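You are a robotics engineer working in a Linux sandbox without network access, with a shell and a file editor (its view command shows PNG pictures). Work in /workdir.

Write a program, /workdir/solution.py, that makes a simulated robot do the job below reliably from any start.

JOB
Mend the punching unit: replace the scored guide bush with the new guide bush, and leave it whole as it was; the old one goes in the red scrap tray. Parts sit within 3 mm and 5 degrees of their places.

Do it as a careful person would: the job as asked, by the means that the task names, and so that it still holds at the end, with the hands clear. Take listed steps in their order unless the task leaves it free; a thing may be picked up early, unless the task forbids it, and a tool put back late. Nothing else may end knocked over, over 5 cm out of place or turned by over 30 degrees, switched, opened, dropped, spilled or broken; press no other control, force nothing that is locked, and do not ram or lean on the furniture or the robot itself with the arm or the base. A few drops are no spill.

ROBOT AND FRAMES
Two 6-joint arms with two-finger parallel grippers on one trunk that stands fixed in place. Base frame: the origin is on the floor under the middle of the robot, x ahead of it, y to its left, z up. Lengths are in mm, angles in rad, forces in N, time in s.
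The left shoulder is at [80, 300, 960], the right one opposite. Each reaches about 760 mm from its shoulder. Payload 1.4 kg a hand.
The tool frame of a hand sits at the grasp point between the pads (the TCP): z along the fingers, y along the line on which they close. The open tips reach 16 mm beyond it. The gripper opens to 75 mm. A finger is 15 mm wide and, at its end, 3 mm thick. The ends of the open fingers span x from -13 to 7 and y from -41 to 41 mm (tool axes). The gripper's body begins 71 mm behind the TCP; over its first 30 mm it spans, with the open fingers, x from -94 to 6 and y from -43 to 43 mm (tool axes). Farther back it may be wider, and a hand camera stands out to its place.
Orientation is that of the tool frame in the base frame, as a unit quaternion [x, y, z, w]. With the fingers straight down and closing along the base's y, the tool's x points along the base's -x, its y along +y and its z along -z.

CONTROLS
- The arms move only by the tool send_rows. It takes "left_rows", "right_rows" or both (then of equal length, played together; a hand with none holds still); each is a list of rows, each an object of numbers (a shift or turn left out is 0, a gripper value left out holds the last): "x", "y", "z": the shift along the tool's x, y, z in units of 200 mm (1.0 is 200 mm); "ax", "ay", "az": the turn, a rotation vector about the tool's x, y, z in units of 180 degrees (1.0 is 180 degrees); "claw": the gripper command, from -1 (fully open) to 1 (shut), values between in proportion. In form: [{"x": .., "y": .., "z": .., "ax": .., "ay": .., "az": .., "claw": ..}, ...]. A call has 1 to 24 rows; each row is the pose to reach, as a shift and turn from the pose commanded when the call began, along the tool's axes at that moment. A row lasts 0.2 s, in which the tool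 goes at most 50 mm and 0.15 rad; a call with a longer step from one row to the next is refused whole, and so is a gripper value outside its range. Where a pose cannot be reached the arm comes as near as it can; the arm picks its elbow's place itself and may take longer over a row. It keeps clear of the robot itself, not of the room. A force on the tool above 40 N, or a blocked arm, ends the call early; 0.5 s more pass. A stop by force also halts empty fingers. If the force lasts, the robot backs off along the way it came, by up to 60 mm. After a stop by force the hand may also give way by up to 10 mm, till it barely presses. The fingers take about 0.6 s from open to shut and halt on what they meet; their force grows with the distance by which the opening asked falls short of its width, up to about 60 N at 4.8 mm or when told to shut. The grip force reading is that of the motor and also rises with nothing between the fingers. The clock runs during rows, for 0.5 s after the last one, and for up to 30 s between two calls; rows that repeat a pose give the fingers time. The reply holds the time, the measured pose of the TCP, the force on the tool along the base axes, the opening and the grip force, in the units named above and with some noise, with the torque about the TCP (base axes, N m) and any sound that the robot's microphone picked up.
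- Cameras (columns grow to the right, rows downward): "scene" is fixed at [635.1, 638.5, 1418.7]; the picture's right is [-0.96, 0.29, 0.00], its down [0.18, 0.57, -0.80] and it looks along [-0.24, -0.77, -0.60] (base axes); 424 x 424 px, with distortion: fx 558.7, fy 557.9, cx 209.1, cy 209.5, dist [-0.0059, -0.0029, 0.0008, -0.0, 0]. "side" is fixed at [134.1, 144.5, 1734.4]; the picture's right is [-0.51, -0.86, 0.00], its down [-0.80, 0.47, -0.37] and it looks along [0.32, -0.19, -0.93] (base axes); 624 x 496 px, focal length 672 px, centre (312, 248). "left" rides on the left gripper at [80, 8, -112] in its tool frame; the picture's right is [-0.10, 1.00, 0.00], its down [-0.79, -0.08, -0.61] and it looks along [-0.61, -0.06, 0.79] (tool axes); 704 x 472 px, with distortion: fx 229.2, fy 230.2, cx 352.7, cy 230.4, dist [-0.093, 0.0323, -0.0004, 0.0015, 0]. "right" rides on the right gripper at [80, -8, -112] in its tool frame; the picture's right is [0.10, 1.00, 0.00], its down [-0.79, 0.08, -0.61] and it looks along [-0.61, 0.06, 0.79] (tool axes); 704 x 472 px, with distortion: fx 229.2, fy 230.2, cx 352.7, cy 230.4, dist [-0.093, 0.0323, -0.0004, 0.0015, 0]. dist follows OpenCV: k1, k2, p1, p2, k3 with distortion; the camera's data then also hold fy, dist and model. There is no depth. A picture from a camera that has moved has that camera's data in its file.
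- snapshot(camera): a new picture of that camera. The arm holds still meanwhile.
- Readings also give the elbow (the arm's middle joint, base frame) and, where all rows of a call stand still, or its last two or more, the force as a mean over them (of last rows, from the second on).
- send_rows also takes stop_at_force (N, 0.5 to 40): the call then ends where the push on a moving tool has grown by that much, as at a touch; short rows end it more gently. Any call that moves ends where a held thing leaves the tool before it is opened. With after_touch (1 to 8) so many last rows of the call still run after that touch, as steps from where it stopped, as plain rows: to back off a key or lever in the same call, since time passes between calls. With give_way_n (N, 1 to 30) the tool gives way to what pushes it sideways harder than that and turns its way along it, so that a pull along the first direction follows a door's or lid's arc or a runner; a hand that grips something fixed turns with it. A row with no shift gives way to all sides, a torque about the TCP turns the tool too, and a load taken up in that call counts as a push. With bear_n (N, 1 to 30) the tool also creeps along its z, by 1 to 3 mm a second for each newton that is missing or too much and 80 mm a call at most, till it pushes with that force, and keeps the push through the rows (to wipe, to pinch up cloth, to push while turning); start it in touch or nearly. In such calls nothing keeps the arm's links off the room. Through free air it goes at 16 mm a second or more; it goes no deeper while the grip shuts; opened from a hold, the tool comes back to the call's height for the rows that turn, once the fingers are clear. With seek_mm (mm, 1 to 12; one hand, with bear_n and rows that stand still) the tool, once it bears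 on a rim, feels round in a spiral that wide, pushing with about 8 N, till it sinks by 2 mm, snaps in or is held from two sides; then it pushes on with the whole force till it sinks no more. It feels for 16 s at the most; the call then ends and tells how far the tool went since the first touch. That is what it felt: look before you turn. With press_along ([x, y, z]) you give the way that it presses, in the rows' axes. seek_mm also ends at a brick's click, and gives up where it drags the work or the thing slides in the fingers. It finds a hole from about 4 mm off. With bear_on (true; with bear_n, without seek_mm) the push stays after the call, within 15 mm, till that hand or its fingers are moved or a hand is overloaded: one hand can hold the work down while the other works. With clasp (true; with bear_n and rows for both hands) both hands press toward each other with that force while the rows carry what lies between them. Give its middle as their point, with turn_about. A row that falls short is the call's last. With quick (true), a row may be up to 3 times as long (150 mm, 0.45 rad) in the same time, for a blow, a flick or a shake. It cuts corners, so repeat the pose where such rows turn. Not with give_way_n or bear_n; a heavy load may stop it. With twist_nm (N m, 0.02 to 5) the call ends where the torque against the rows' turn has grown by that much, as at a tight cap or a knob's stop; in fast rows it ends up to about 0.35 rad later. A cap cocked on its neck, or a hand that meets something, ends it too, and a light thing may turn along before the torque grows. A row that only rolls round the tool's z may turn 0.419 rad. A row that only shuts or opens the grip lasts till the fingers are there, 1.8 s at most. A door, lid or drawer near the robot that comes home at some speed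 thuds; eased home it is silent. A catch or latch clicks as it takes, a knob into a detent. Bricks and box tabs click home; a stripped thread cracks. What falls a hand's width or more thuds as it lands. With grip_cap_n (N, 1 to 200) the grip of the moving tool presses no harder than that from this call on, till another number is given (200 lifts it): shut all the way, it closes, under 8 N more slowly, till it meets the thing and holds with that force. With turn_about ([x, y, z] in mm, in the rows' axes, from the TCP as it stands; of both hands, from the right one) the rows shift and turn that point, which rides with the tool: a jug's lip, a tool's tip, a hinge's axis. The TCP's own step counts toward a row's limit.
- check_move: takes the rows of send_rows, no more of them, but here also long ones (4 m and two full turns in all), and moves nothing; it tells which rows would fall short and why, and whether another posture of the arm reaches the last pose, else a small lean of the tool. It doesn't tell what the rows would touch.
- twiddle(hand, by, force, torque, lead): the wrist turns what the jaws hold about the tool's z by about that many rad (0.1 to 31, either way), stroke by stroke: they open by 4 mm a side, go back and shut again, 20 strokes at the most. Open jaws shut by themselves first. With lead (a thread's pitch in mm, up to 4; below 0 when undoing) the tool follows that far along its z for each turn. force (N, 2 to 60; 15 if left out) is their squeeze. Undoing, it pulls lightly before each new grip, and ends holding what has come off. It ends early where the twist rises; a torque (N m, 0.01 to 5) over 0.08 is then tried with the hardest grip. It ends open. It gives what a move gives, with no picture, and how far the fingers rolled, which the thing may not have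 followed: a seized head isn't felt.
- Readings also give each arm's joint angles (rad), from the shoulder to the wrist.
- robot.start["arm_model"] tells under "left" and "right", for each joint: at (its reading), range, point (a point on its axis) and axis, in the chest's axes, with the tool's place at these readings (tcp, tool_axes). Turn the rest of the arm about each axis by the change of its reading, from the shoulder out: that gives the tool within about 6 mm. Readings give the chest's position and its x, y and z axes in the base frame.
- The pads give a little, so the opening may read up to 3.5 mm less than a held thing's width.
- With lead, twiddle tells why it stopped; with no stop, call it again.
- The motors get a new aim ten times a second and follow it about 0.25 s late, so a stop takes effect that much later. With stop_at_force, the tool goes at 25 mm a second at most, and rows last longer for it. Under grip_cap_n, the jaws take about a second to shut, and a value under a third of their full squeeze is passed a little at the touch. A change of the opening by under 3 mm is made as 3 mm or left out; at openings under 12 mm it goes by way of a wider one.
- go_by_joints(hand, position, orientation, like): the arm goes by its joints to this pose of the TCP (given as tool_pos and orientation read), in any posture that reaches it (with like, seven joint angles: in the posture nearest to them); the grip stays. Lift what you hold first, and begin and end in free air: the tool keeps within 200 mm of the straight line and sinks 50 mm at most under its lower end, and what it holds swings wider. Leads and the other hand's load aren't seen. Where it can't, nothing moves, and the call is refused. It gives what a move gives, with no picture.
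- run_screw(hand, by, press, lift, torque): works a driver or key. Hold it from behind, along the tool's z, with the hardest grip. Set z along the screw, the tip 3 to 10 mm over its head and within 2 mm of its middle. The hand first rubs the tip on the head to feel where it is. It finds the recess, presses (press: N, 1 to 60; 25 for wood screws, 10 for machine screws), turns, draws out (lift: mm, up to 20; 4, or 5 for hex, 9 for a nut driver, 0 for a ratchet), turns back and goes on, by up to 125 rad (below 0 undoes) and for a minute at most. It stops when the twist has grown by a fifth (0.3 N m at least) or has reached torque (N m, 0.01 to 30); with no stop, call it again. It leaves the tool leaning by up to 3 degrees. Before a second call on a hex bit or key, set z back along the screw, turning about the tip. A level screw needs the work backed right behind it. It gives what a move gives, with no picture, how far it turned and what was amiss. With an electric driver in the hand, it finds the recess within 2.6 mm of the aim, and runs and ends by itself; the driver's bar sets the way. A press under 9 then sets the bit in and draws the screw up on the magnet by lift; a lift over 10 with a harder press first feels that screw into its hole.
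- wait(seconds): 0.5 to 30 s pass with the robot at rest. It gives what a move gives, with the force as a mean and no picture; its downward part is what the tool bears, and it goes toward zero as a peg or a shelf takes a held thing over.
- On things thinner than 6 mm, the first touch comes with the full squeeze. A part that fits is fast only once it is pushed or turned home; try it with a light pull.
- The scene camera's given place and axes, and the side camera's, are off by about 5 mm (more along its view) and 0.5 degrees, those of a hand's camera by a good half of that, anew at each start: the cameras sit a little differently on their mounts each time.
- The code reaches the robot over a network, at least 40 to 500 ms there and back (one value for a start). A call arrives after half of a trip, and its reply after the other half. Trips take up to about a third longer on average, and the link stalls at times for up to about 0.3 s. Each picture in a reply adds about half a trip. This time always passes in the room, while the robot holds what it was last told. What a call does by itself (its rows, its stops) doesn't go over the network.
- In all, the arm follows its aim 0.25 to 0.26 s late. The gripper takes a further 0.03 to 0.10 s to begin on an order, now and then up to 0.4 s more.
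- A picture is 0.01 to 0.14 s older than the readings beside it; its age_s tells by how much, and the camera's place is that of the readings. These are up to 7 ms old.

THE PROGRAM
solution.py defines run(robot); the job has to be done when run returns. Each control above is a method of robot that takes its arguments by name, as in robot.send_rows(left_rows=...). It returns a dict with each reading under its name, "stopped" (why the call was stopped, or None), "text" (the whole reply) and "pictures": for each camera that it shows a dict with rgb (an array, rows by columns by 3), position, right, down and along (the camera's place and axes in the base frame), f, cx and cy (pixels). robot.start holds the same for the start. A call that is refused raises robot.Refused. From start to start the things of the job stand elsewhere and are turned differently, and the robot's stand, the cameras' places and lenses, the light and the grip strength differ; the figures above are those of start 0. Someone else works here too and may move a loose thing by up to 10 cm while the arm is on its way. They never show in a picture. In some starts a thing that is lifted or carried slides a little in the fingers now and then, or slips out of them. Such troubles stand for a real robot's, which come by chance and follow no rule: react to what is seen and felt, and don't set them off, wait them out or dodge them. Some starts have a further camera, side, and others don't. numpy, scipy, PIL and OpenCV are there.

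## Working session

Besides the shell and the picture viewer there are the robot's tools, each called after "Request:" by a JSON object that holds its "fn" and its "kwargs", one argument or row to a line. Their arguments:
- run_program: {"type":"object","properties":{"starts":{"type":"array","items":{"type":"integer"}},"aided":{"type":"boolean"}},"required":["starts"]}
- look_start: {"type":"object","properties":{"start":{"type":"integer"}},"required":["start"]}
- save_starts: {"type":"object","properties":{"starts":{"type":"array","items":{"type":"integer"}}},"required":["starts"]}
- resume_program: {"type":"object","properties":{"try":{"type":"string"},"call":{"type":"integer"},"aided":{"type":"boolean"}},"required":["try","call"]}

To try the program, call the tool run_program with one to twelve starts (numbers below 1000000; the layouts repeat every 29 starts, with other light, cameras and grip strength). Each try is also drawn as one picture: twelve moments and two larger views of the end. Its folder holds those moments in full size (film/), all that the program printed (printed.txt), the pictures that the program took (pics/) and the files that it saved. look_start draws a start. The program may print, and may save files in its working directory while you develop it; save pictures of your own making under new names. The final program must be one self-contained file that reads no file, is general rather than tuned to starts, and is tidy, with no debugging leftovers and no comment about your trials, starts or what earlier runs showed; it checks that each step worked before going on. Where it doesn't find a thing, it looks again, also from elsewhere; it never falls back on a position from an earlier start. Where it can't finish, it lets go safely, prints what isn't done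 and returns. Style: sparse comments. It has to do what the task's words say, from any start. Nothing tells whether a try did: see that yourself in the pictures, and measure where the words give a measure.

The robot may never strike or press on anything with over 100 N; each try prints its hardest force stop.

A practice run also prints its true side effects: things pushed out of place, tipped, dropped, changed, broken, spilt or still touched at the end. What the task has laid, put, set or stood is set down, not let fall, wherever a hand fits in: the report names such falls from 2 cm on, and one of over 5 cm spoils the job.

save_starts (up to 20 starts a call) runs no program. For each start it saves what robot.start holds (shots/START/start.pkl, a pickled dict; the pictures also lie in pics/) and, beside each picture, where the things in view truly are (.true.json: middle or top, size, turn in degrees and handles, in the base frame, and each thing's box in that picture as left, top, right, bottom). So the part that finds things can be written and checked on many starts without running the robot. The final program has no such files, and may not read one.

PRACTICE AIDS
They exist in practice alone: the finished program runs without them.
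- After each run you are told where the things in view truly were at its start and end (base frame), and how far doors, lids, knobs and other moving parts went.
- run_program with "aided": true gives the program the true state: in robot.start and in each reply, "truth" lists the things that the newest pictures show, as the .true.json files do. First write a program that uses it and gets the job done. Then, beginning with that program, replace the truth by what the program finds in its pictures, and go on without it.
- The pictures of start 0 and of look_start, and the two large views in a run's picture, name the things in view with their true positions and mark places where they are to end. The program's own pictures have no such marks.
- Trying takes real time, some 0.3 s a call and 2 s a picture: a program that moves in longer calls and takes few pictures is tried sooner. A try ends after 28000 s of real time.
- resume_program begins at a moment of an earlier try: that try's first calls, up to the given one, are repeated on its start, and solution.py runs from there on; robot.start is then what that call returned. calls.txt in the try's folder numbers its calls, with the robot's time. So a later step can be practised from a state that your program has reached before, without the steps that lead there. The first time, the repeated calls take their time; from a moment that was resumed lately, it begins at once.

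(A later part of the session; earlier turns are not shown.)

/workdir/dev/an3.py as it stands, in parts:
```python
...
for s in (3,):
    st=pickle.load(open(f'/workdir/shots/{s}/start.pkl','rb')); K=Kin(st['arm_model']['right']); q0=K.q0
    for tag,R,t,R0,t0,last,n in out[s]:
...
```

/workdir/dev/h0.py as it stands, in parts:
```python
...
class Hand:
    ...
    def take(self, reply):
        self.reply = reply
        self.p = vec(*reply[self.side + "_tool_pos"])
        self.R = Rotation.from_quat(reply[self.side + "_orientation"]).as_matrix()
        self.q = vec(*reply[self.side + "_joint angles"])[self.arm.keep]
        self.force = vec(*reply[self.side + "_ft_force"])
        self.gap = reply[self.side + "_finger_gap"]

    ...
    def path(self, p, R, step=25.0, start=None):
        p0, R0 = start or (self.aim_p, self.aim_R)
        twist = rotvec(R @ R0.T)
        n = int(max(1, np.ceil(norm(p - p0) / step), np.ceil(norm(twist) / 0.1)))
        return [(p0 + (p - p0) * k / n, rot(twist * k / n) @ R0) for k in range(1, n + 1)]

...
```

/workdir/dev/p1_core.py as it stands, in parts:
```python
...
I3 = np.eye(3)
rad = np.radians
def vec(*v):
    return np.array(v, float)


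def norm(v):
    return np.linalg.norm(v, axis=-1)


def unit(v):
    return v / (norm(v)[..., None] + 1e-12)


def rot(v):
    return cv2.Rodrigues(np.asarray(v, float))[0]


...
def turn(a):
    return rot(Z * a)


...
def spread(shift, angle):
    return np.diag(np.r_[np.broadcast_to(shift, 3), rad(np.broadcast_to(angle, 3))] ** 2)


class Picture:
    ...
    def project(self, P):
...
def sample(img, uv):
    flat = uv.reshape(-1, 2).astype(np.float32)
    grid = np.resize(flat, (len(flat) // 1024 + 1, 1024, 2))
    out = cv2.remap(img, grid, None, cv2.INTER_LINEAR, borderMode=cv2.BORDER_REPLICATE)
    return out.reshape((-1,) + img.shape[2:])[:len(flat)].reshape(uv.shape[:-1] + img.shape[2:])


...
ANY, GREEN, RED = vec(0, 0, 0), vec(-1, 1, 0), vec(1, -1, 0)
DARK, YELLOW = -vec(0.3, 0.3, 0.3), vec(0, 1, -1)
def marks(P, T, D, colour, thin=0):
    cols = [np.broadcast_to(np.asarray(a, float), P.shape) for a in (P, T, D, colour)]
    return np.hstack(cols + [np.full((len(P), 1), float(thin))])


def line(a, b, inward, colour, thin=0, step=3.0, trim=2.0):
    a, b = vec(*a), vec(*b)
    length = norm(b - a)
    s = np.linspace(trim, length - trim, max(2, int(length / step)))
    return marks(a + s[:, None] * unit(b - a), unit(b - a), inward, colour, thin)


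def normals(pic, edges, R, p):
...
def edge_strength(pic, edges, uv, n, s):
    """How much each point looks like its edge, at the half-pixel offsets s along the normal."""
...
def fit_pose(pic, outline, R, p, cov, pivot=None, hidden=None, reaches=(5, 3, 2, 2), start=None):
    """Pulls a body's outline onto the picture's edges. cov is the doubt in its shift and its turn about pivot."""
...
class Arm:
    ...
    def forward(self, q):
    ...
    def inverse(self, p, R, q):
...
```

View /tmp/v.png

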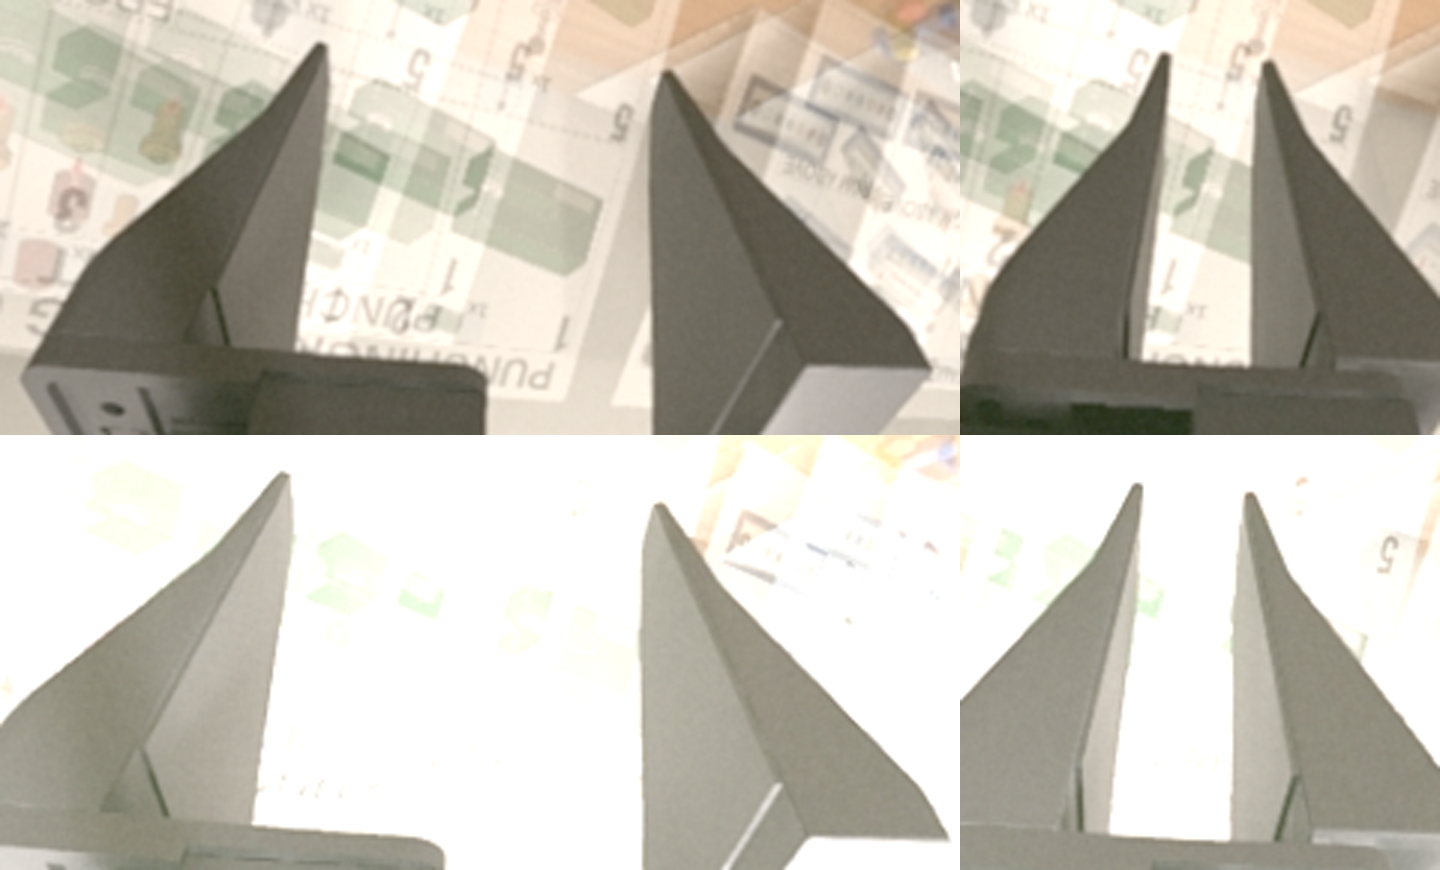

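```bash
cd /workdir && cat > dev/an7.py <<'E'
import sys,pickle; sys.path.insert(0,'/workdir/dev')
from p1_core import *
from scipy.optimize import least_squares
np.set_printoptions(precision=2,suppress=True,linewidth=190)
def toolpic(raw,p,R):
    pic=Picture(raw); pic.R,pic.t=R.T@pic.R,R.T@(pic.t-p); return pic
data={}
for s in (0,7):
    L=pickle.load(open(f'/workdir/runs/006_start{s}/log.pkl','rb'))
    looks=[l for l in L if l[0]=='look' and l[1].startswith('gap')]
    data[s]=[(toolpic(l[2]['pictures']['right'],l[4]['p'],l[4]['Rr']),int(l[1][3:]),l[4]['gap']) for l in looks]
pic=data[0][0][0]; print(pic.t,pic.R)
G={g:np.mean([d[2] for s in data for d in data[s] if d[1]==g]) for g in (75,55,35,20)}; print(G)
def tri(obs):
    f=lambda v:np.concatenate([pic.project(vec(v[0],s*(G[g]/2+v[1]),v[2]))-uv for g,s,uv in obs])
    r=least_squares(f,[0,0,0]); return r.x,np.abs(r.fun).max()
print('tip',tri([(75,-1,(297.3,199.3)),(75,1,(412.3,209)),(20,-1,(338.3,203)),(20,1,(372.7,205.7))]))
print('kink',tri([(75,-1,(278.3,223.3)),(75,1,(428.3,233.3)),(20,-1,(326,227.3)),(20,1,(385,230))]))
print('kink2',tri([(75,-1,(220,273.3)),(75,1,(488.3,291)),(20,-1,(281.7,277.3))]))
print('corner',tri([(75,-1,(299.3,208.3)),(75,1,(407.3,218.3)),(20,1,(368.7,214))]))
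print('front',tri([(75,-1,(289,300)),(75,1,(408,310)),(20,1,(367.5,305))]))
pickle.dump((data,G),open('/tmp/fing.pkl','wb'))
E
python3 dev/an7.py
```

```text
[  80.45   -8.4  -111.59] [[ 0.1  -0.79 -0.61]
 [ 1.    0.08  0.06]
 [ 0.   -0.61  0.79]]
{75: np.float64(74.81666666666668), 55: np.float64(54.86666666666667), 35: np.float64(34.833333333333336), 20: np.float64(19.866666666666667)}
tip (array([ 3.77,  0.68, 15.73]), np.float64(2.2302005292281137))
kink (array([ 1.38,  6.6 , -7.03]), np.float64(2.552405376038678))
kink2 (array([  6.49,  19.79, -50.78]), np.float64(3.607240074731777))
corner (array([-5.68,  0.28, 19.58]), np.float64(1.7749533738636387))
front (array([-46.46,   2.02, -25.25]), np.float64(3.7974097407824274))
```

```bash
cd /workdir && cat > dev/an8.py <<'E'
import sys,pickle; sys.path.insert(0,'/workdir/dev')
from p1_core import *
from scipy.optimize import least_squares
np.set_printoptions(precision=2,suppress=True,linewidth=190)
data,G=pickle.load(open('/tmp/fing.pkl','rb'))
def model(v,gap):
    # v: tip x,z,thick ; corner x,z ; front x(z=-25) ; kink x,u,z ; kink2 x,u (z=-48)
    out=[]
    for s in (-1,1):
        pt=lambda x,u,z:(x,s*(gap/2+u),z)
        a,b=pt(v[0],0,v[1]),pt(v[0],v[2],v[1]); c=pt(v[3],0,v[4]); d=pt(v[5],0,-25); e=pt(v[6],v[7],v[8]); f=pt(v[9],v[10],-48)
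        def L(a,b,inw,n,t0,t1):
            a,b=vec(*a),vec(*b); return marks(a+np.linspace(t0,t1,n)[:,None]*(b-a),unit(b-a),inw,DARK)
        out+=[L(a,b,-Z,3,.3,.7),L(a,c,s*Y,3,.3,.8),L(c,d,s*Y,20,.08,.95),L(b,e,-s*Y,10,.1,.88),L(e,f,-s*Y,14,.1,.92)]
    return np.vstack(out)
v=vec(4.5,15.5,1.6,-5,16,-46,2,6.6,-7,6.5,19)
def pose(m): return rot(m[3:]),m[:3]
def goals(pic,E,m,reach):
    R,p=pose(m); P,uv,n=normals(pic,E,R,p); s=np.arange(-reach-.5,reach+.6,.5); e=edge_strength(pic,E,uv,n,s)
    k=e[:,1:-1].argmax(1)+1; i=np.arange(len(k)); a,b,c=e[i,k-1],e[i,k],e[i,k+1]
    return uv+n*(s[k]+.5*np.clip((a-c)/(2*(a-2*b+c)-1e-9),-1,1))[:,None],n,np.clip(b/.25,0,1)
def findm(pic,E):
    best=None
    for x in range(-9,10,2):
      for y in range(-9,10,1):
        for z in range(-9,10,3):
            P,uv,n=normals(pic,E,I3,vec(x,y,z)); g=pic.g
            sc=(sample(g,uv-2*n)-sample(g,uv+2*n)).mean()
            if best is None or sc>best[0]: best=(sc,vec(x,y,z,0,0,0))
    return best[1]
views=[]
for s in (0,7):
    for g in G:
        ps=[d[0] for d in data[s] if d[1]==g]; pic=ps[0]; pic.img=np.mean([p.img for p in ps],0); views.append((pic,G[g],0 if s==0 else 1))
k=2
for s in range(40):
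    st=pickle.load(open(f'/workdir/shots/{s}/start.pkl','rb'))
    for side in ('left','right'):
        p=vec(*st[side+'_tool_pos']); R=Rotation.from_quat(st[side+'_orientation']).as_matrix()
        pic=Picture(st['pictures'][side]); pic.R,pic.t=R.T@pic.R,R.T@(pic.t-p); views.append((pic,74.85,k)); k+=1
M=np.zeros((k,6))
for pic,g,j in views:
    pic.g=cv2.GaussianBlur(np.log(pic.img.mean(2)+10),(0,0),1)
    if g>70: M[j]=findm(pic,model(v,g)[::2])
for reach in (5,4,3,2,2,2):
    gs=[goals(pic,model(v,g),M[j],reach) for pic,g,j in views]
    def res(v,m,i):
        pic,g,j=views[i]; R,p=pose(m); go,n,w=gs[i]
        return ((pic.project(model(v,g)[:,:3]@R.T+p)-go)*n).sum(1)*w
    for it in range(2):
        N=11+6*k; H=np.zeros((N,N)); b=np.zeros(N); rs=[]
        for i,(pic,g,j) in enumerate(views):
            r=res(v,M[j],i); rs.append(r)
            Jc=np.column_stack([(res(v+h,M[j],i)-r)/1e-3 for h in np.eye(11)*1e-3]+[(res(v,M[j]+h,i)-r)/1e-5 for h in np.eye(6)*1e-5])
            w=1/(1+(r/max(.4,reach/5))**2)/.7**2*(5 if j<2 else 1); idx=np.r_[0:11,11+6*j:17+6*j]
            H[np.ix_(idx,idx)]+=Jc.T@(Jc*w[:,None]); b[idx]+=Jc.T@(w*r)
        pr=np.r_[np.zeros(11),np.tile(1/np.r_[[3.]*3,rad([.3]*3)]**2,k)]
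        H+=np.diag(pr+1e-3); b+=pr*np.r_[v,M.ravel()]
        d=-np.linalg.solve(H,b); v=v+d[:11]; M+=d[11:].reshape(k,6)
    print(reach,v,np.median(np.abs(np.concatenate(rs))),np.median(np.abs(np.concatenate(rs[:8]))))
print('mean',M.mean(0),'std',M[:,:3].std(0),np.degrees(M[:,3:].std(0)),'max',np.abs(M[:,:3]).max(0))
print(M[0],M[2+1],M[1],M[2+15],sep='\n')
print('left mean',M[2::2,:3].mean(0),'right',M[3::2,:3].mean(0))
print(np.array([np.mean(np.abs(r)<.9) for r in rs]))
print(np.median(np.array(rs[8:]),0))
E
python3 dev/an8.py
```

```text
5 [  6.46  14.01   2.45  -6.77  14.68 -31.1    6.59   7.09 -12.32   6.63  21.84] 0.1777845578022207 0.1552348817519783
4 [  6.4   13.81   2.52  -6.56  14.05 -33.31   6.55   7.23 -12.81   6.27  22.14] 0.1479933297571726 0.13997117213620297
3 [  6.41  13.81   2.53  -6.54  14.06 -33.48   6.53   7.24 -12.79   6.29  22.13] 0.13416622623376218 0.13187769983706735
2 [  6.42  13.78   2.53  -6.49  14.05 -33.56   6.48   7.26 -12.75   6.28  22.14] 0.12070510672906332 0.12742660116777516
2 [  6.42  13.78   2.53  -6.47  14.06 -33.59   6.48   7.27 -12.73   6.28  22.14] 0.11961542131025713 0.12451319027851054
2 [  6.43  13.78   2.53  -6.46  14.06 -33.59   6.47   7.27 -12.73   6.28  22.14] 0.11919093238435015 0.12308164704249802
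mean [-0.   -0.39 -0.    0.   -0.   -0.  ] std [2.86 2.19 2.96] [0.18 0.13 0.11] max [7.67 5.85 7.87]
[-4.24  0.96  5.28  0.01 -0.    0.  ]
[-4.1   0.87  5.62  0.   -0.   -0.  ]
[ 2.12 -4.14 -4.14  0.01  0.01 -0.  ]
[ 1.94 -4.14 -3.16  0.01  0.   -0.  ]
left mean [-0.1   0.07 -0.49] right [ 0.15 -0.78  0.46]
[1.   0.95 0.93 0.87 1.   0.98 0.87 0.83 0.99 0.97 0.99 0.99 0.98 0.96 0.94 0.99 0.99 0.98 0.99 0.99 0.95 0.99 0.95 0.97 0.96 0.99 0.98 0.96 0.95 0.91 0.97 0.99 0.96 0.96 0.95 0.95 0.98
 0.97 0.95 0.89 0.97 0.99 0.98 0.99 0.97 0.95 0.95 0.98 0.97 0.96 0.97 0.93 0.97 0.91 0.95 0.98 0.97 0.95 0.96 0.94 0.98 0.97 0.99 0.91 0.96 1.   0.99 0.98 0.96 0.88 1.   0.99 0.96 1.
 1.   0.95 0.99 0.99 1.   0.99 1.   0.98 0.97 0.93 0.98 0.98 0.98 0.98]
[-0.15 -0.02  0.    0.13  0.06 -0.07 -0.24 -0.13 -0.07  0.    0.02  0.11  0.19  0.2   0.13  0.11  0.12  0.06  0.01  0.   -0.01  0.01 -0.   -0.06 -0.04 -0.06  0.09  0.12  0.1   0.06  0.07
  0.04  0.    0.01  0.   -0.02 -0.02 -0.03 -0.01  0.    0.01  0.02  0.   -0.03 -0.   -0.01  0.01  0.   -0.   -0.02 -0.18 -0.08 -0.03  0.09  0.1  -0.02 -0.26 -0.18 -0.16 -0.07  0.02  0.12
  0.22  0.19  0.18  0.11  0.05  0.03  0.04 -0.03 -0.05 -0.09 -0.11 -0.18 -0.09 -0.27 -0.04 -0.03 -0.02  0.02  0.    0.    0.01 -0.02 -0.03 -0.02 -0.02 -0.05 -0.01  0.    0.    0.   -0.
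 -0.01  0.01 -0.    0.    0.    0.07  0.07]
```

```bash
cd /workdir
cat > dev/an9.py <<'E'
import sys,pickle; sys.path.insert(0,'/workdir/dev')
from p1_core import *
np.set_printoptions(precision=3,suppress=True,linewidth=190)
for s in (0,7):
    st=pickle.load(open(f'/workdir/shots/{s}/start.pkl','rb'))
    A=Arm(st['arm_model']['right'],vec(*st['chest position']))
    L=pickle.load(open(f'/workdir/runs/006_start{s}/log.pkl','rb'))
    D=[];T=[]
    for l in L:
        if l[0]!='send' or l[1]!='right': continue
        r=l[2]; q0=vec(*r['right_joint angles'])[A.keep]
        q,_=A.inverse(vec(*r['right_tool_pos']),Rotation.from_quat(r['right_orientation']).as_matrix(),q0)
        qc,e=A.inverse(l[3],l[4],q0)
        J=A.forward(q)[2].copy(); J[:3]/=1000
        D.append(q-qc); T.append(J.T@np.r_[r['right_ft_force'],r['right_moment']])
    D=np.array(D);T=np.array(T)
    print(s,len(D),q)
    for j in range(6):
        c=np.polyfit(D[:,j],T[:,j],1); print(j,'k,b',c,'res',np.std(np.polyval(c,D[:,j])-T[:,j]).round(3),'dq pct',np.percentile(D[:,j],[0,5,25,50,75,95,100])*1000)
print(r['text']); print(st['arm_model']['right'])
E
python3 dev/an9.py
```

```text
0 112 [ 0.551  0.675  1.468  0.497  1.552 -0.028]
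0 k,b [20.389 -0.011] res 0.257 dq pct [-8.053 -5.714 -2.459  0.029  2.172  6.458  6.841]
1 k,b [22.296 -0.47 ] res 1.158 dq pct [-20.4   -15.055  -9.245  -4.433   2.27   20.85   32.032]
2 k,b [76.773  0.325] res 0.855 dq pct [-45.615 -27.887 -18.703  -8.72    0.79   10.275  31.024]
3 k,b [-38.795   0.266] res 0.633 dq pct [-20.533  -7.836  -0.548   8.688  15.141  36.506  51.409]
4 k,b [-1.335  0.003] res 0.088 dq pct [-10.165  -7.706  -5.262   0.051   3.588  11.305  13.271]
5 k,b [ 3.712 -0.002] res 0.034 dq pct [-9.828 -7.107 -3.77   0.668  5.094 10.356 12.55 ]
7 112 [ 0.566  0.591  1.551  0.456  1.588 -0.031]
0 k,b [35.393 -0.02 ] res 0.264 dq pct [-7.463 -6.051 -3.171 -0.941  1.027  5.507  7.868]
1 k,b [-0.371 -0.222] res 0.714 dq pct [-21.327 -15.812 -10.863  -3.226   6.656  21.469  27.087]
2 k,b [74.993  0.387] res 0.703 dq pct [-29.576 -24.489 -15.994 -10.164   0.888   8.517  23.22 ]
3 k,b [-39.389   0.309] res 0.564 dq pct [-22.636 -10.675  -0.723  11.972  16.62   26.906  38.681]
4 k,b [-2.191  0.006] res 0.095 dq pct [-12.449 -11.565  -4.932  -1.258   2.673   9.077  10.016]
5 k,b [ 4.516 -0.009] res 0.04 dq pct [-11.404  -8.595  -2.082   2.552   4.988   8.533   9.685]
clock: 302.9
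left_tool_pos: [289.2, 400.7, 1039.9]
left_orientation: [-0.149, 0.988, 0.009, 0.047]
left_ft_force: [-0.2, 0.8, 0.4]
left_moment: [0.01, 0.03, 0.01]
left_finger_gap: 75.0
left_finger_force: 0.1
left_joint angles: [-0.401, 0.023, 0.0, 1.552, 1.473, 1.564, -0.099]
left_elbow: [83.9, 310.2, 1224.0]
right_tool_pos: [477.9, -39.4, 868.6]
right_orientation: [-0.281, 0.921, 0.063, 0.261]
right_ft_force: [-0.3, -1.4, -1.9]
right_moment: [0.05, 0.0, 0.02]
right_finger_gap: 0.0
right_finger_force: 45.3
right_joint angles: [0.567, 0.592, 0.0, 1.552, 0.454, 1.59, -0.031]
right_elbow: [201.1, -209.9, 1179.1]
right joints allow a turn about the tool's z of: [2.094, -2.094]
chest position: [0.1, 0.1, 959.8]
chest axes: [[1.0, 0.0, 0.0], [0.0, 1.0, 0.0], [0.0, 0.0, 1.0]]
{'at': [0.42359, 0.08081, 0.0, 1.57411, 1.47096, 1.57952, 0.42307], 'range': [[-2.58309, 3.01942], [-1.53589, 2.05949], [0.0, 0.0], [0.03491, 3.05433], [-1.53589, 1.53589], [0.03491, 3.10669], [-2.05949, 2.05949]], 'point': [[60.0, -300.0, -40.9], [78.2, -291.8, 0.0], [78.2, -291.8, 0.0], [97.7, -283.0, 263.1], [324.8, -180.6, 302.3], [361.9, -163.9, 229.0], [326.5, -180.2, 193.0]], 'axis': [[0.0, 0.0, 1.0], [-0.411, 0.9116, 0.0], [0.0, 0.0, 0.0], [-0.411, 0.9116, 0.0], [-0.411, 0.9116, 0.0], [-0.9115, -0.411, -0.0156], [0.0178, -0.0015, -0.9998]], 'slides': [False, False, False, False, False, False, False], 'tcp': [284.9, -180.4, 61.3], 'tool_axes': [[-0.9998, -0.0004, -0.0178], [-0.0004, 1.0, -0.0015], [0.0178, -0.0015, -0.9998]]}
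```

```bash
cd /workdir && cat > dev/an9.py <<'E'
import sys,pickle; sys.path.insert(0,'/workdir/dev')
from p1_core import *
np.set_printoptions(precision=1,suppress=True,linewidth=190,formatter={'float':lambda x:f'{x:6.1f}'})
for s in (0,):
    st=pickle.load(open(f'/workdir/shots/{s}/start.pkl','rb'))
    A=Arm(st['arm_model']['right'],vec(*st['chest position']))
    L=pickle.load(open(f'/workdir/runs/006_start{s}/log.pkl','rb'))
    qp=None
    for i,l in enumerate(L):
        if l[0]!='send' or l[1]!='right': continue
        r=l[2]; q0=vec(*r['right_joint angles'])[A.keep]
        q,_=A.inverse(vec(*r['right_tool_pos']),Rotation.from_quat(r['right_orientation']).as_matrix(),q0)
        qc,e=A.inverse(l[3],l[4],q0)
        J=A.forward(q)[2].copy(); J[:3]/=1000
        tag=L[i+1][1] if i+1<len(L) and L[i+1][0]=='look' else ''
        if qp is not None and (tag.startswith('uni') or tag in('touch20','d2','d2_down')):
            print(f'{tag:9s}','dcmd',(qc-qcp)[1:4]*1000,'dq',(q0-qp)[1:4]*1000,'err',(q0-qc)*1000,'tau',(J.T@np.r_[r['right_ft_force'],r['right_moment']])[1:4])
        qp,qcp=q0,qc
E
python3 dev/an9.py
```

```text
d2        dcmd [  -6.0  -58.3   64.2] dq [   7.0  -47.0   54.0] err [  -0.1    1.6   -0.4   -2.4    0.1   -0.6] tau [  -0.1    0.2    0.2]
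d2        dcmd [  14.7  -17.4    2.7] dq [  18.0  -12.0    4.0] err [   1.0    4.9    5.0   -1.1   -0.2   -1.5] tau [  -0.7   -1.2   -0.8]
d2        dcmd [  -9.2   28.6  -19.4] dq [  -7.0   26.0  -21.0] err [   2.3    7.2    2.4   -2.7    2.3   -1.2] tau [   0.4    0.6    0.4]
d2        dcmd [   2.0   -7.7    5.7] dq [   0.0   -2.0    7.0] err [  -0.9    5.2    8.1   -1.5   -0.2    4.6] tau [   0.6    0.3    0.0]
d2_down   dcmd [   3.7   13.6  -17.3] dq [   0.0    0.0   -7.0] err [  -0.9    1.5   -5.4    8.8   -0.2    4.6] tau [   0.1    0.4    0.4]
d2_down   dcmd [   4.1   13.0  -17.0] dq [   0.0   11.0  -16.0] err [   1.1   -2.6   -7.4    9.9   -0.2    4.6] tau [  -0.2   -0.3   -0.2]
d2_down   dcmd [   4.4   12.4  -16.8] dq [   1.0   12.0  -16.0] err [   1.1   -6.0   -7.8   10.7    1.8    4.6] tau [  -0.1    0.2    0.3]
d2        dcmd [ -15.2  -48.7   63.9] dq [  -5.0  -38.0   59.0] err [   2.7    4.1    2.9    5.7    1.0    0.5] tau [   0.2   -0.2   -0.3]
d2        dcmd [  -5.2   23.7  -18.6] dq [  -5.0   22.0  -19.0] err [   1.3    4.3    1.2    5.3    3.9    3.0] tau [   0.3    0.1   -0.0]
d2        dcmd [   2.0   -5.2    3.1] dq [   0.0   -8.0   -1.0] err [   2.3    2.3   -1.6    1.2    2.3    1.7] tau [  -0.6   -0.7   -0.4]
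d2        dcmd [   4.6  -13.6    9.0] dq [   3.0  -16.0   14.0] err [   3.3    0.7   -4.0    6.2    3.3    2.6] tau [   0.4    0.6    0.5]
d2_down   dcmd [   3.6   13.7  -17.3] dq [  -1.0    7.0  -14.0] err [   1.3   -3.9  -10.8    9.5    1.3    1.6] tau [  -1.2   -2.1   -1.5]
d2_down   dcmd [   3.9   13.2  -17.1] dq [   1.0   19.0  -21.0] err [   3.3   -6.8   -4.9    5.7    3.3    2.6] tau [  -0.7   -0.9   -0.6]
d2_down   dcmd [   4.3   12.6  -16.9] dq [   0.0   12.0  -16.0] err [   3.3  -11.1   -5.5    6.6    3.3    2.6] tau [  -0.6   -0.6   -0.3]
uni       dcmd [ -23.2  -23.7   46.9] dq [ -19.0  -24.0   45.0] err [  -5.3   -7.0   -5.9    4.6   -6.7   -8.3] tau [  -0.7   -0.7   -0.3]
uni       dcmd [   7.5    4.5  -12.0] dq [   5.0    0.0   -8.0] err [  -5.8   -9.4  -10.4    8.6   -6.5   -7.8] tau [   0.0    0.5    0.6]
uni       dcmd [  -9.8    7.7    2.1] dq [  -1.0   12.0    0.0] err [  -4.4   -0.6   -6.0    6.5   -8.6   -9.9] tau [  -0.7   -1.1   -0.7]
uni       dcmd [  13.9  -14.7    0.8] dq [   7.0  -17.0    3.0] err [  -4.3   -7.5   -8.4    8.8   -5.9   -6.0] tau [   0.1    0.7    0.7]
uni_down  dcmd [   3.9   13.3  -17.2] dq [   5.0    1.0   -7.0] err [  -4.3   -6.4  -20.7   19.0   -7.9   -5.0] tau [  -0.4   -1.0   -0.8]
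uni_down  dcmd [   4.2   12.7  -17.0] dq [   7.0    4.0  -14.0] err [  -2.3   -3.6  -29.4   21.9   -5.9   -5.0] tau [  -0.5   -0.1    0.2]
uni_down  dcmd [   4.6   12.2  -16.7] dq [   2.0   14.0  -16.0] err [  -2.3   -6.1  -27.6   22.6   -5.9   -5.0] tau [  -0.7   -0.4    0.0]
uni       dcmd [ -22.6  -21.7   44.3] dq [ -20.0    2.0   27.0] err [  -4.4   -3.6   -3.9    5.3   -4.6   -5.0] tau [   0.4    1.0    0.8]
uni       dcmd [   3.1  -19.4   16.3] dq [  -1.0  -30.0   24.0] err [  -6.4   -7.6  -14.5   13.0  -10.6  -10.0] tau [  -0.4   -0.2    0.0]
uni       dcmd [   1.4    4.9   -6.2] dq [   0.0   16.0  -19.0] err [  -3.7   -9.1   -3.3    0.2   -6.9   -6.7] tau [  -0.4   -0.7   -0.5]
uni       dcmd [  -9.1    2.4    6.7] dq [  -6.0    0.0   10.0] err [  -3.0   -6.0   -5.8    3.5   -6.9   -6.1] tau [  -0.4    0.0    0.2]
uni_down  dcmd [   3.6   13.8  -17.4] dq [   0.0   10.0  -12.0] err [  -3.0   -9.6   -9.5    8.9   -6.9   -7.1] tau [  -1.0   -1.1   -0.6]
uni_down  dcmd [   4.0   13.2  -17.2] dq [   2.0    7.0  -14.0] err [  -3.0  -11.5  -15.7   12.1   -6.9   -6.1] tau [  -0.6   -0.3    0.0]
uni_down  dcmd [   4.3   12.6  -16.9] dq [   4.0   14.0  -17.0] err [  -1.0  -11.9  -14.3   12.0   -6.9   -6.1] tau [  -1.0   -1.3   -0.7]
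touch20   dcmd [   2.0    4.6   -6.6] dq [  -1.0    7.0   -7.0] err [   3.0   13.3  -16.5   16.0   12.0    5.4] tau [  -1.1   -1.5   -0.9]
touch20   dcmd [   2.0    4.5   -6.5] dq [  -4.0    7.0   -7.0] err [   3.0    7.3  -14.0   15.5   12.0    5.4] tau [  -1.6   -2.0   -1.2]
touch20   dcmd [   2.1    4.4   -6.5] dq [   0.0    0.0    0.0] err [   3.0    5.2  -18.4   22.0   12.0    5.4] tau [  -1.4   -2.0   -1.2]
touch20   dcmd [   2.1    4.3   -6.5] dq [  -3.0    7.0   -7.0] err [   3.0    0.1  -15.7   21.4   12.0    5.4] tau [  -2.0   -1.8   -0.8]
touch20   dcmd [   2.2    4.2   -6.4] dq [   0.0    0.0    0.0] err [   1.0   -2.1  -19.9   27.8   12.0    5.4] tau [  -1.8   -1.9   -1.0]
touch20   dcmd [   2.2    4.2   -6.4] dq [   0.0    0.0    0.0] err [   3.0   -4.3  -24.1   34.2   12.0    5.4] tau [  -2.0   -1.8   -0.7]
touch20   dcmd [   2.3    4.1   -6.4] dq [   0.0    2.0   -2.0] err [   3.0   -6.6  -26.1   38.6   12.0    5.4] tau [  -2.3   -1.7   -0.5]
touch20   dcmd [   2.3    4.0   -6.3] dq [  -2.0    3.0   -4.0] err [   3.0  -11.0  -27.1   40.9   12.0    5.4] tau [  -2.9   -2.5   -1.0]
touch20   dcmd [   2.4    3.9   -6.3] dq [   0.0    0.0    0.0] err [   3.0  -13.4  -31.0   47.2   12.0    5.4] tau [  -3.8   -3.0   -1.1]
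touch20   dcmd [   2.4    3.8   -6.3] dq [   0.0    2.0   -1.0] err [   3.0  -15.8  -32.9   52.5   12.0    5.4] tau [  -3.5   -2.8   -1.0]
```

```bash
cd /workdir && cat > dev/v3.py <<'E'
import sys,pickle; sys.path.insert(0,'/workdir/dev')
from p1_core import *
rows=[]
for s in (0,7):
    L=pickle.load(open(f'/workdir/runs/006_start{s}/log.pkl','rb'))
    looks=[l for l in L if l[0]=='look']
    r=[]
    for i in (0,16,len(looks)-1):
        l=looks[i]; pic=Picture(l[2]['pictures']['right']); pic.R,pic.t=l[4]['R'],l[4]['t']
        c=pic.project(vec(0,0,115)); k=min(5,norm(pic.t-vec(0,0,115))/40)
        M=np.array([[-k,0,230+k*c[0]],[0,-k,230+k*c[1]]])
        a=cv2.warpAffine(pic.img,M,(460,460),flags=cv2.INTER_CUBIC)
        r.append((255*(a.clip(0,255)/(160 if s==0 else 255))**0.7).clip(0,255).astype(np.uint8))
    rows.append(np.hstack(r))
cv2.imwrite('/tmp/v.png',np.vstack(rows)[...,::-1])
E
python3 dev/v3.py
```

```text
(no output)
```

View /tmp/v.png

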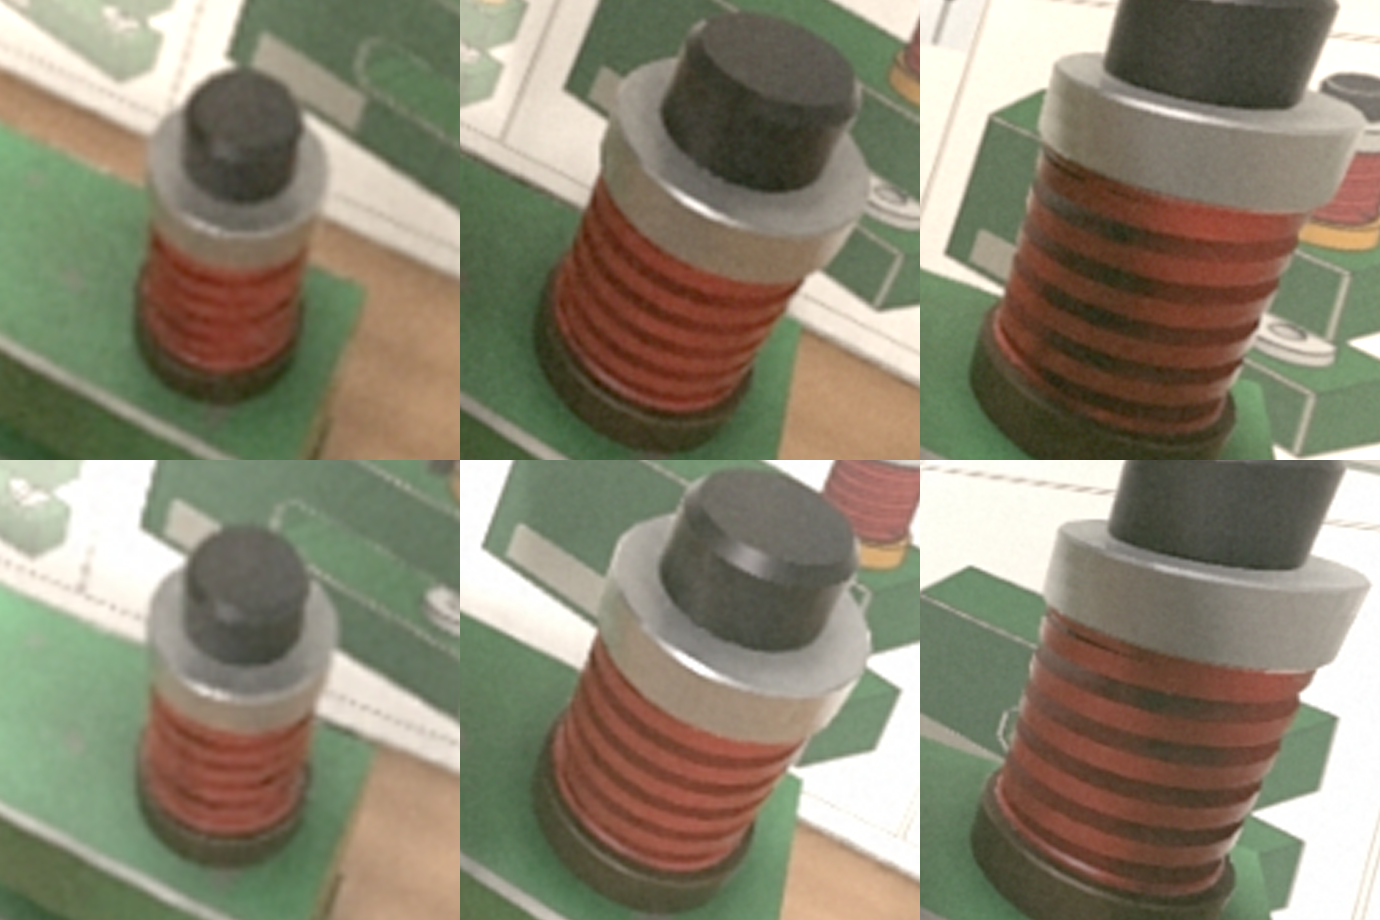

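```bash
cd /workdir && cat > dev/p2_shapes.py <<'E'


def finger_outline(gap):
    out = []
    for s in (-1, 1):
        tip, end, corner, front, kink, heel = ((x, s * (gap / 2 + u), z) for x, u, z in (
            (6.4, 0, 13.8), (6.4, 2.5, 13.8), (-6.5, 0, 14.1), (-33.6, 0, -25), (6.5, 7.3, -12.7), (6.3, 22.1, -48)))
        out += [line(tip, end, -Z, DARK, step=0.8, trim=0.7), line(tip, corner, s * Y, DARK, step=4, trim=3),
                line(corner, front, s * Y, DARK), line(end, kink, -s * Y, DARK), line(kink, heel, -s * Y, DARK)]
    return np.vstack(out)


def circle(z, r, colour=ANY):
    a = np.linspace(0, 2 * np.pi, int(4 * r), endpoint=False)
    out = np.c_[np.cos(a), np.sin(a), 0 * a]
    return marks(r * out + z * Z, np.cross(Z, out), -out, colour)


def behind_cylinder(eye, P, low, high, r):
    d = eye - P
    ends = (vec(low, high)[:, None] - P[:, 2]) / np.where(np.abs(d[:, 2]) < 1e-6, 1e-6, d[:, 2])
    first, last = np.maximum(ends.min(0), 0), np.minimum(ends.max(0), 1)
    s = np.clip(-(P[:, :2] * d[:, :2]).sum(1) / ((d[:, :2] ** 2).sum(1) + 1e-9), first, last)
    return (first < last) & (norm(P[:, :2] + s[:, None] * d[:, :2]) < r)


def behind_box(eye, P, low, high):
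    d = np.where(np.abs(eye - P) < 1e-6, 1e-6, eye - P)
    a, b = (low - P) / d, (high - P) / d
    return np.maximum(np.minimum(a, b).max(1), 0) < np.minimum(np.maximum(a, b).min(1), 1)


class Round:
    """A turned part along z, made of cylinders (low, high, radius, colour), with bores marked as (z, radius)."""

    def __init__(self, steps, bores=()):
        self.steps = steps
        self.low, self.high = min(s[0] for s in steps), max(s[1] for s in steps)
        self.rims = np.vstack([circle(z, r) for low, high, r, _ in steps for z in (low, high)[high - low < 3:]]
                              + [circle(z, r, DARK) for z, r in bores])

    def hides(self, eye, P, grow=-0.1):
        return np.any([behind_cylinder(eye, P, low - grow, high + grow, r + grow) for low, high, r, _ in self.steps], 0)

    def outline(self, eye):
        out = [self.rims]
        for low, high, r, colour in self.steps:
            if high - low > 3 and norm(eye[:2]) > r:
                for s in (-1, 1):
                    way = turn(s * np.arccos(r / norm(eye[:2]))) @ unit(eye * (1, 1, 0))
                    out.append(line(r * way + low * Z, r * way + high * Z, -way, colour, step=1.8, trim=1.2))
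        out = np.vstack(out)
        return out[~self.hides(eye, out[:, :3])]
E
cat > dev/an10.py <<'E'
import sys,pickle
exec(open('/workdir/dev/p1_core.py').read()+open('/workdir/dev/p2_shapes.py').read())
np.set_printoptions(precision=2,suppress=True,linewidth=190)
BUSH=Round([(-38,0,12,ANY),(0,10,18,ANY),(10,17,7.5,ANY)],[(17,5.5)])
SPRING=Round([(0,34,15,RED)])
PUNCH=Round([(0,10,17,ANY),(10,22.5,11,DARK),(22.5,24,9.5,DARK),(-80,0,5,ANY)])
def draw(pic,items,c,k=5,size=460):
    c=pic.project(c); M=np.array([[-k,0,size/2+k*c[0]],[0,-k,size/2+k*c[1]]])
    a=cv2.warpAffine(pic.img,M,(size,size),flags=cv2.INTER_CUBIC); a=(255*(a.clip(0,255)/max(1,np.percentile(a,99.5))).clip(0,1)**0.7).astype(np.uint8).copy()
    for P in items:
        for u in pic.project(P)@M[:,:2].T+M[:,2]: cv2.circle(a,(int(u[0]*8),int(u[1]*8)),8,(0,255,255),-1,cv2.LINE_AA,3)
    return a
if __name__=='__main__':
  rows=[]
  for s in (0,7):
    L=pickle.load(open(f'/workdir/runs/006_start{s}/log.pkl','rb'))
    looks=[l for l in L if l[0]=='look']
    r=[]
    for i in (0,5,9,16,30,len(looks)-15,len(looks)-1):
        l=looks[i]; pic=Picture(l[2]['pictures']['right']); pic.R,pic.t=l[4]['R'],l[4]['t']
        parts=[(BUSH,vec(0,0,82)),(SPRING,vec(0,0,92)),(PUNCH,vec(0,0,126))]; items=[]; txt=''
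        for sh,p in parts:
            hid=lambda P:np.any([o.hides(pic.t-q,P-q,0.) for o,q in parts if o is not sh and not(o is PUNCH and sh is not PUNCH and 0)]+[P[:,2]<81.5],0)
            f=fit_pose(pic,sh.outline,I3,p,spread((3,3,3),(.3,.3,.01)),None,hid,(4,2,2))
            E=sh.outline(pic.t-f.p); P=E[:,:3]@f.R.T+f.p; items.append(P[~hid(P)]); txt+=f'  {f.x[:3]} {f.share:.2f}'
        print(s,i,txt)
        if i in(0,16,len(looks)-15): r.append(draw(pic,items,vec(0,0,115),min(6,norm(pic.t-vec(0,0,115))/40)))
    rows.append(np.hstack(r))
  cv2.imwrite('/tmp/v.png',np.vstack(rows)[...,::-1])
E
python3 dev/an10.py
```

```text
0 0   [ 2.73  1.19 -0.89] 0.93  [-2.64 -0.57  2.69] 0.68  [ 4.92  1.88 -6.  ] 0.89
0 5   [ 2.2   0.76 -0.15] 0.88  [-2.64 -0.9   2.86] 0.58  [ 1.92  0.15 -2.99] 0.85
0 9   [ 1.97 -0.23 -2.44] 0.82  [-6.15 -0.05  9.59] 0.60  [ 2.01 -0.73 -3.12] 0.82
0 16   [ 1.45 -0.09 -1.4 ] 0.80  [-4.22  0.07  4.76] 0.54  [ 1.03 -0.42 -1.05] 0.81
0 30   [ 1.58 -0.02 -1.34] 0.95  [-4.79  0.34  5.66] 0.59  [ 0.83 -0.03 -0.54] 0.77
0 91   [ 1.32  0.23 -0.84] 0.86  [-5.4   1.37  5.51] 0.62  [-0.08  0.75  0.67] 0.76
0 105   [ 0.66  0.51 -0.1 ] 0.88  [-5.67  1.08  3.84] 0.55  [0.31 0.77 0.48] 0.53
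7 0   [1.43 0.43 1.14] 0.68  [-2.53 -1.37  2.34] 0.70  [ 3.76  0.47 -4.32] 0.90
7 5   [ 1.33  0.54 -0.87] 0.72  [-3.4  -1.    4.16] 0.64  [ 1.16  0.23 -1.32] 0.88
7 9   [ 1.48 -0.09 -1.47] 0.76  [-5.52 -0.06  8.6 ] 0.55  [ 1.15 -0.48 -1.54] 0.78
7 16   [ 2.01 -0.16 -2.12] 0.91  [-5.46  0.45  7.  ] 0.70  [ 0.52 -0.14 -0.26] 0.76
7 30   [ 2.13 -0.15 -2.17] 0.94  [-5.06  0.26  6.03] 0.64  [ 0.6  -0.09 -0.36] 0.74
7 91   [ 1.74  0.21 -1.32] 0.89  [-5.67  1.44  5.43] 0.69  [0.04 0.7  0.38] 0.77
7 105   [ 2.04  0.06 -1.33] 0.86  [-5.35  0.66  3.19] 0.56  [ 0.36  0.26 -0.06] 0.78
```

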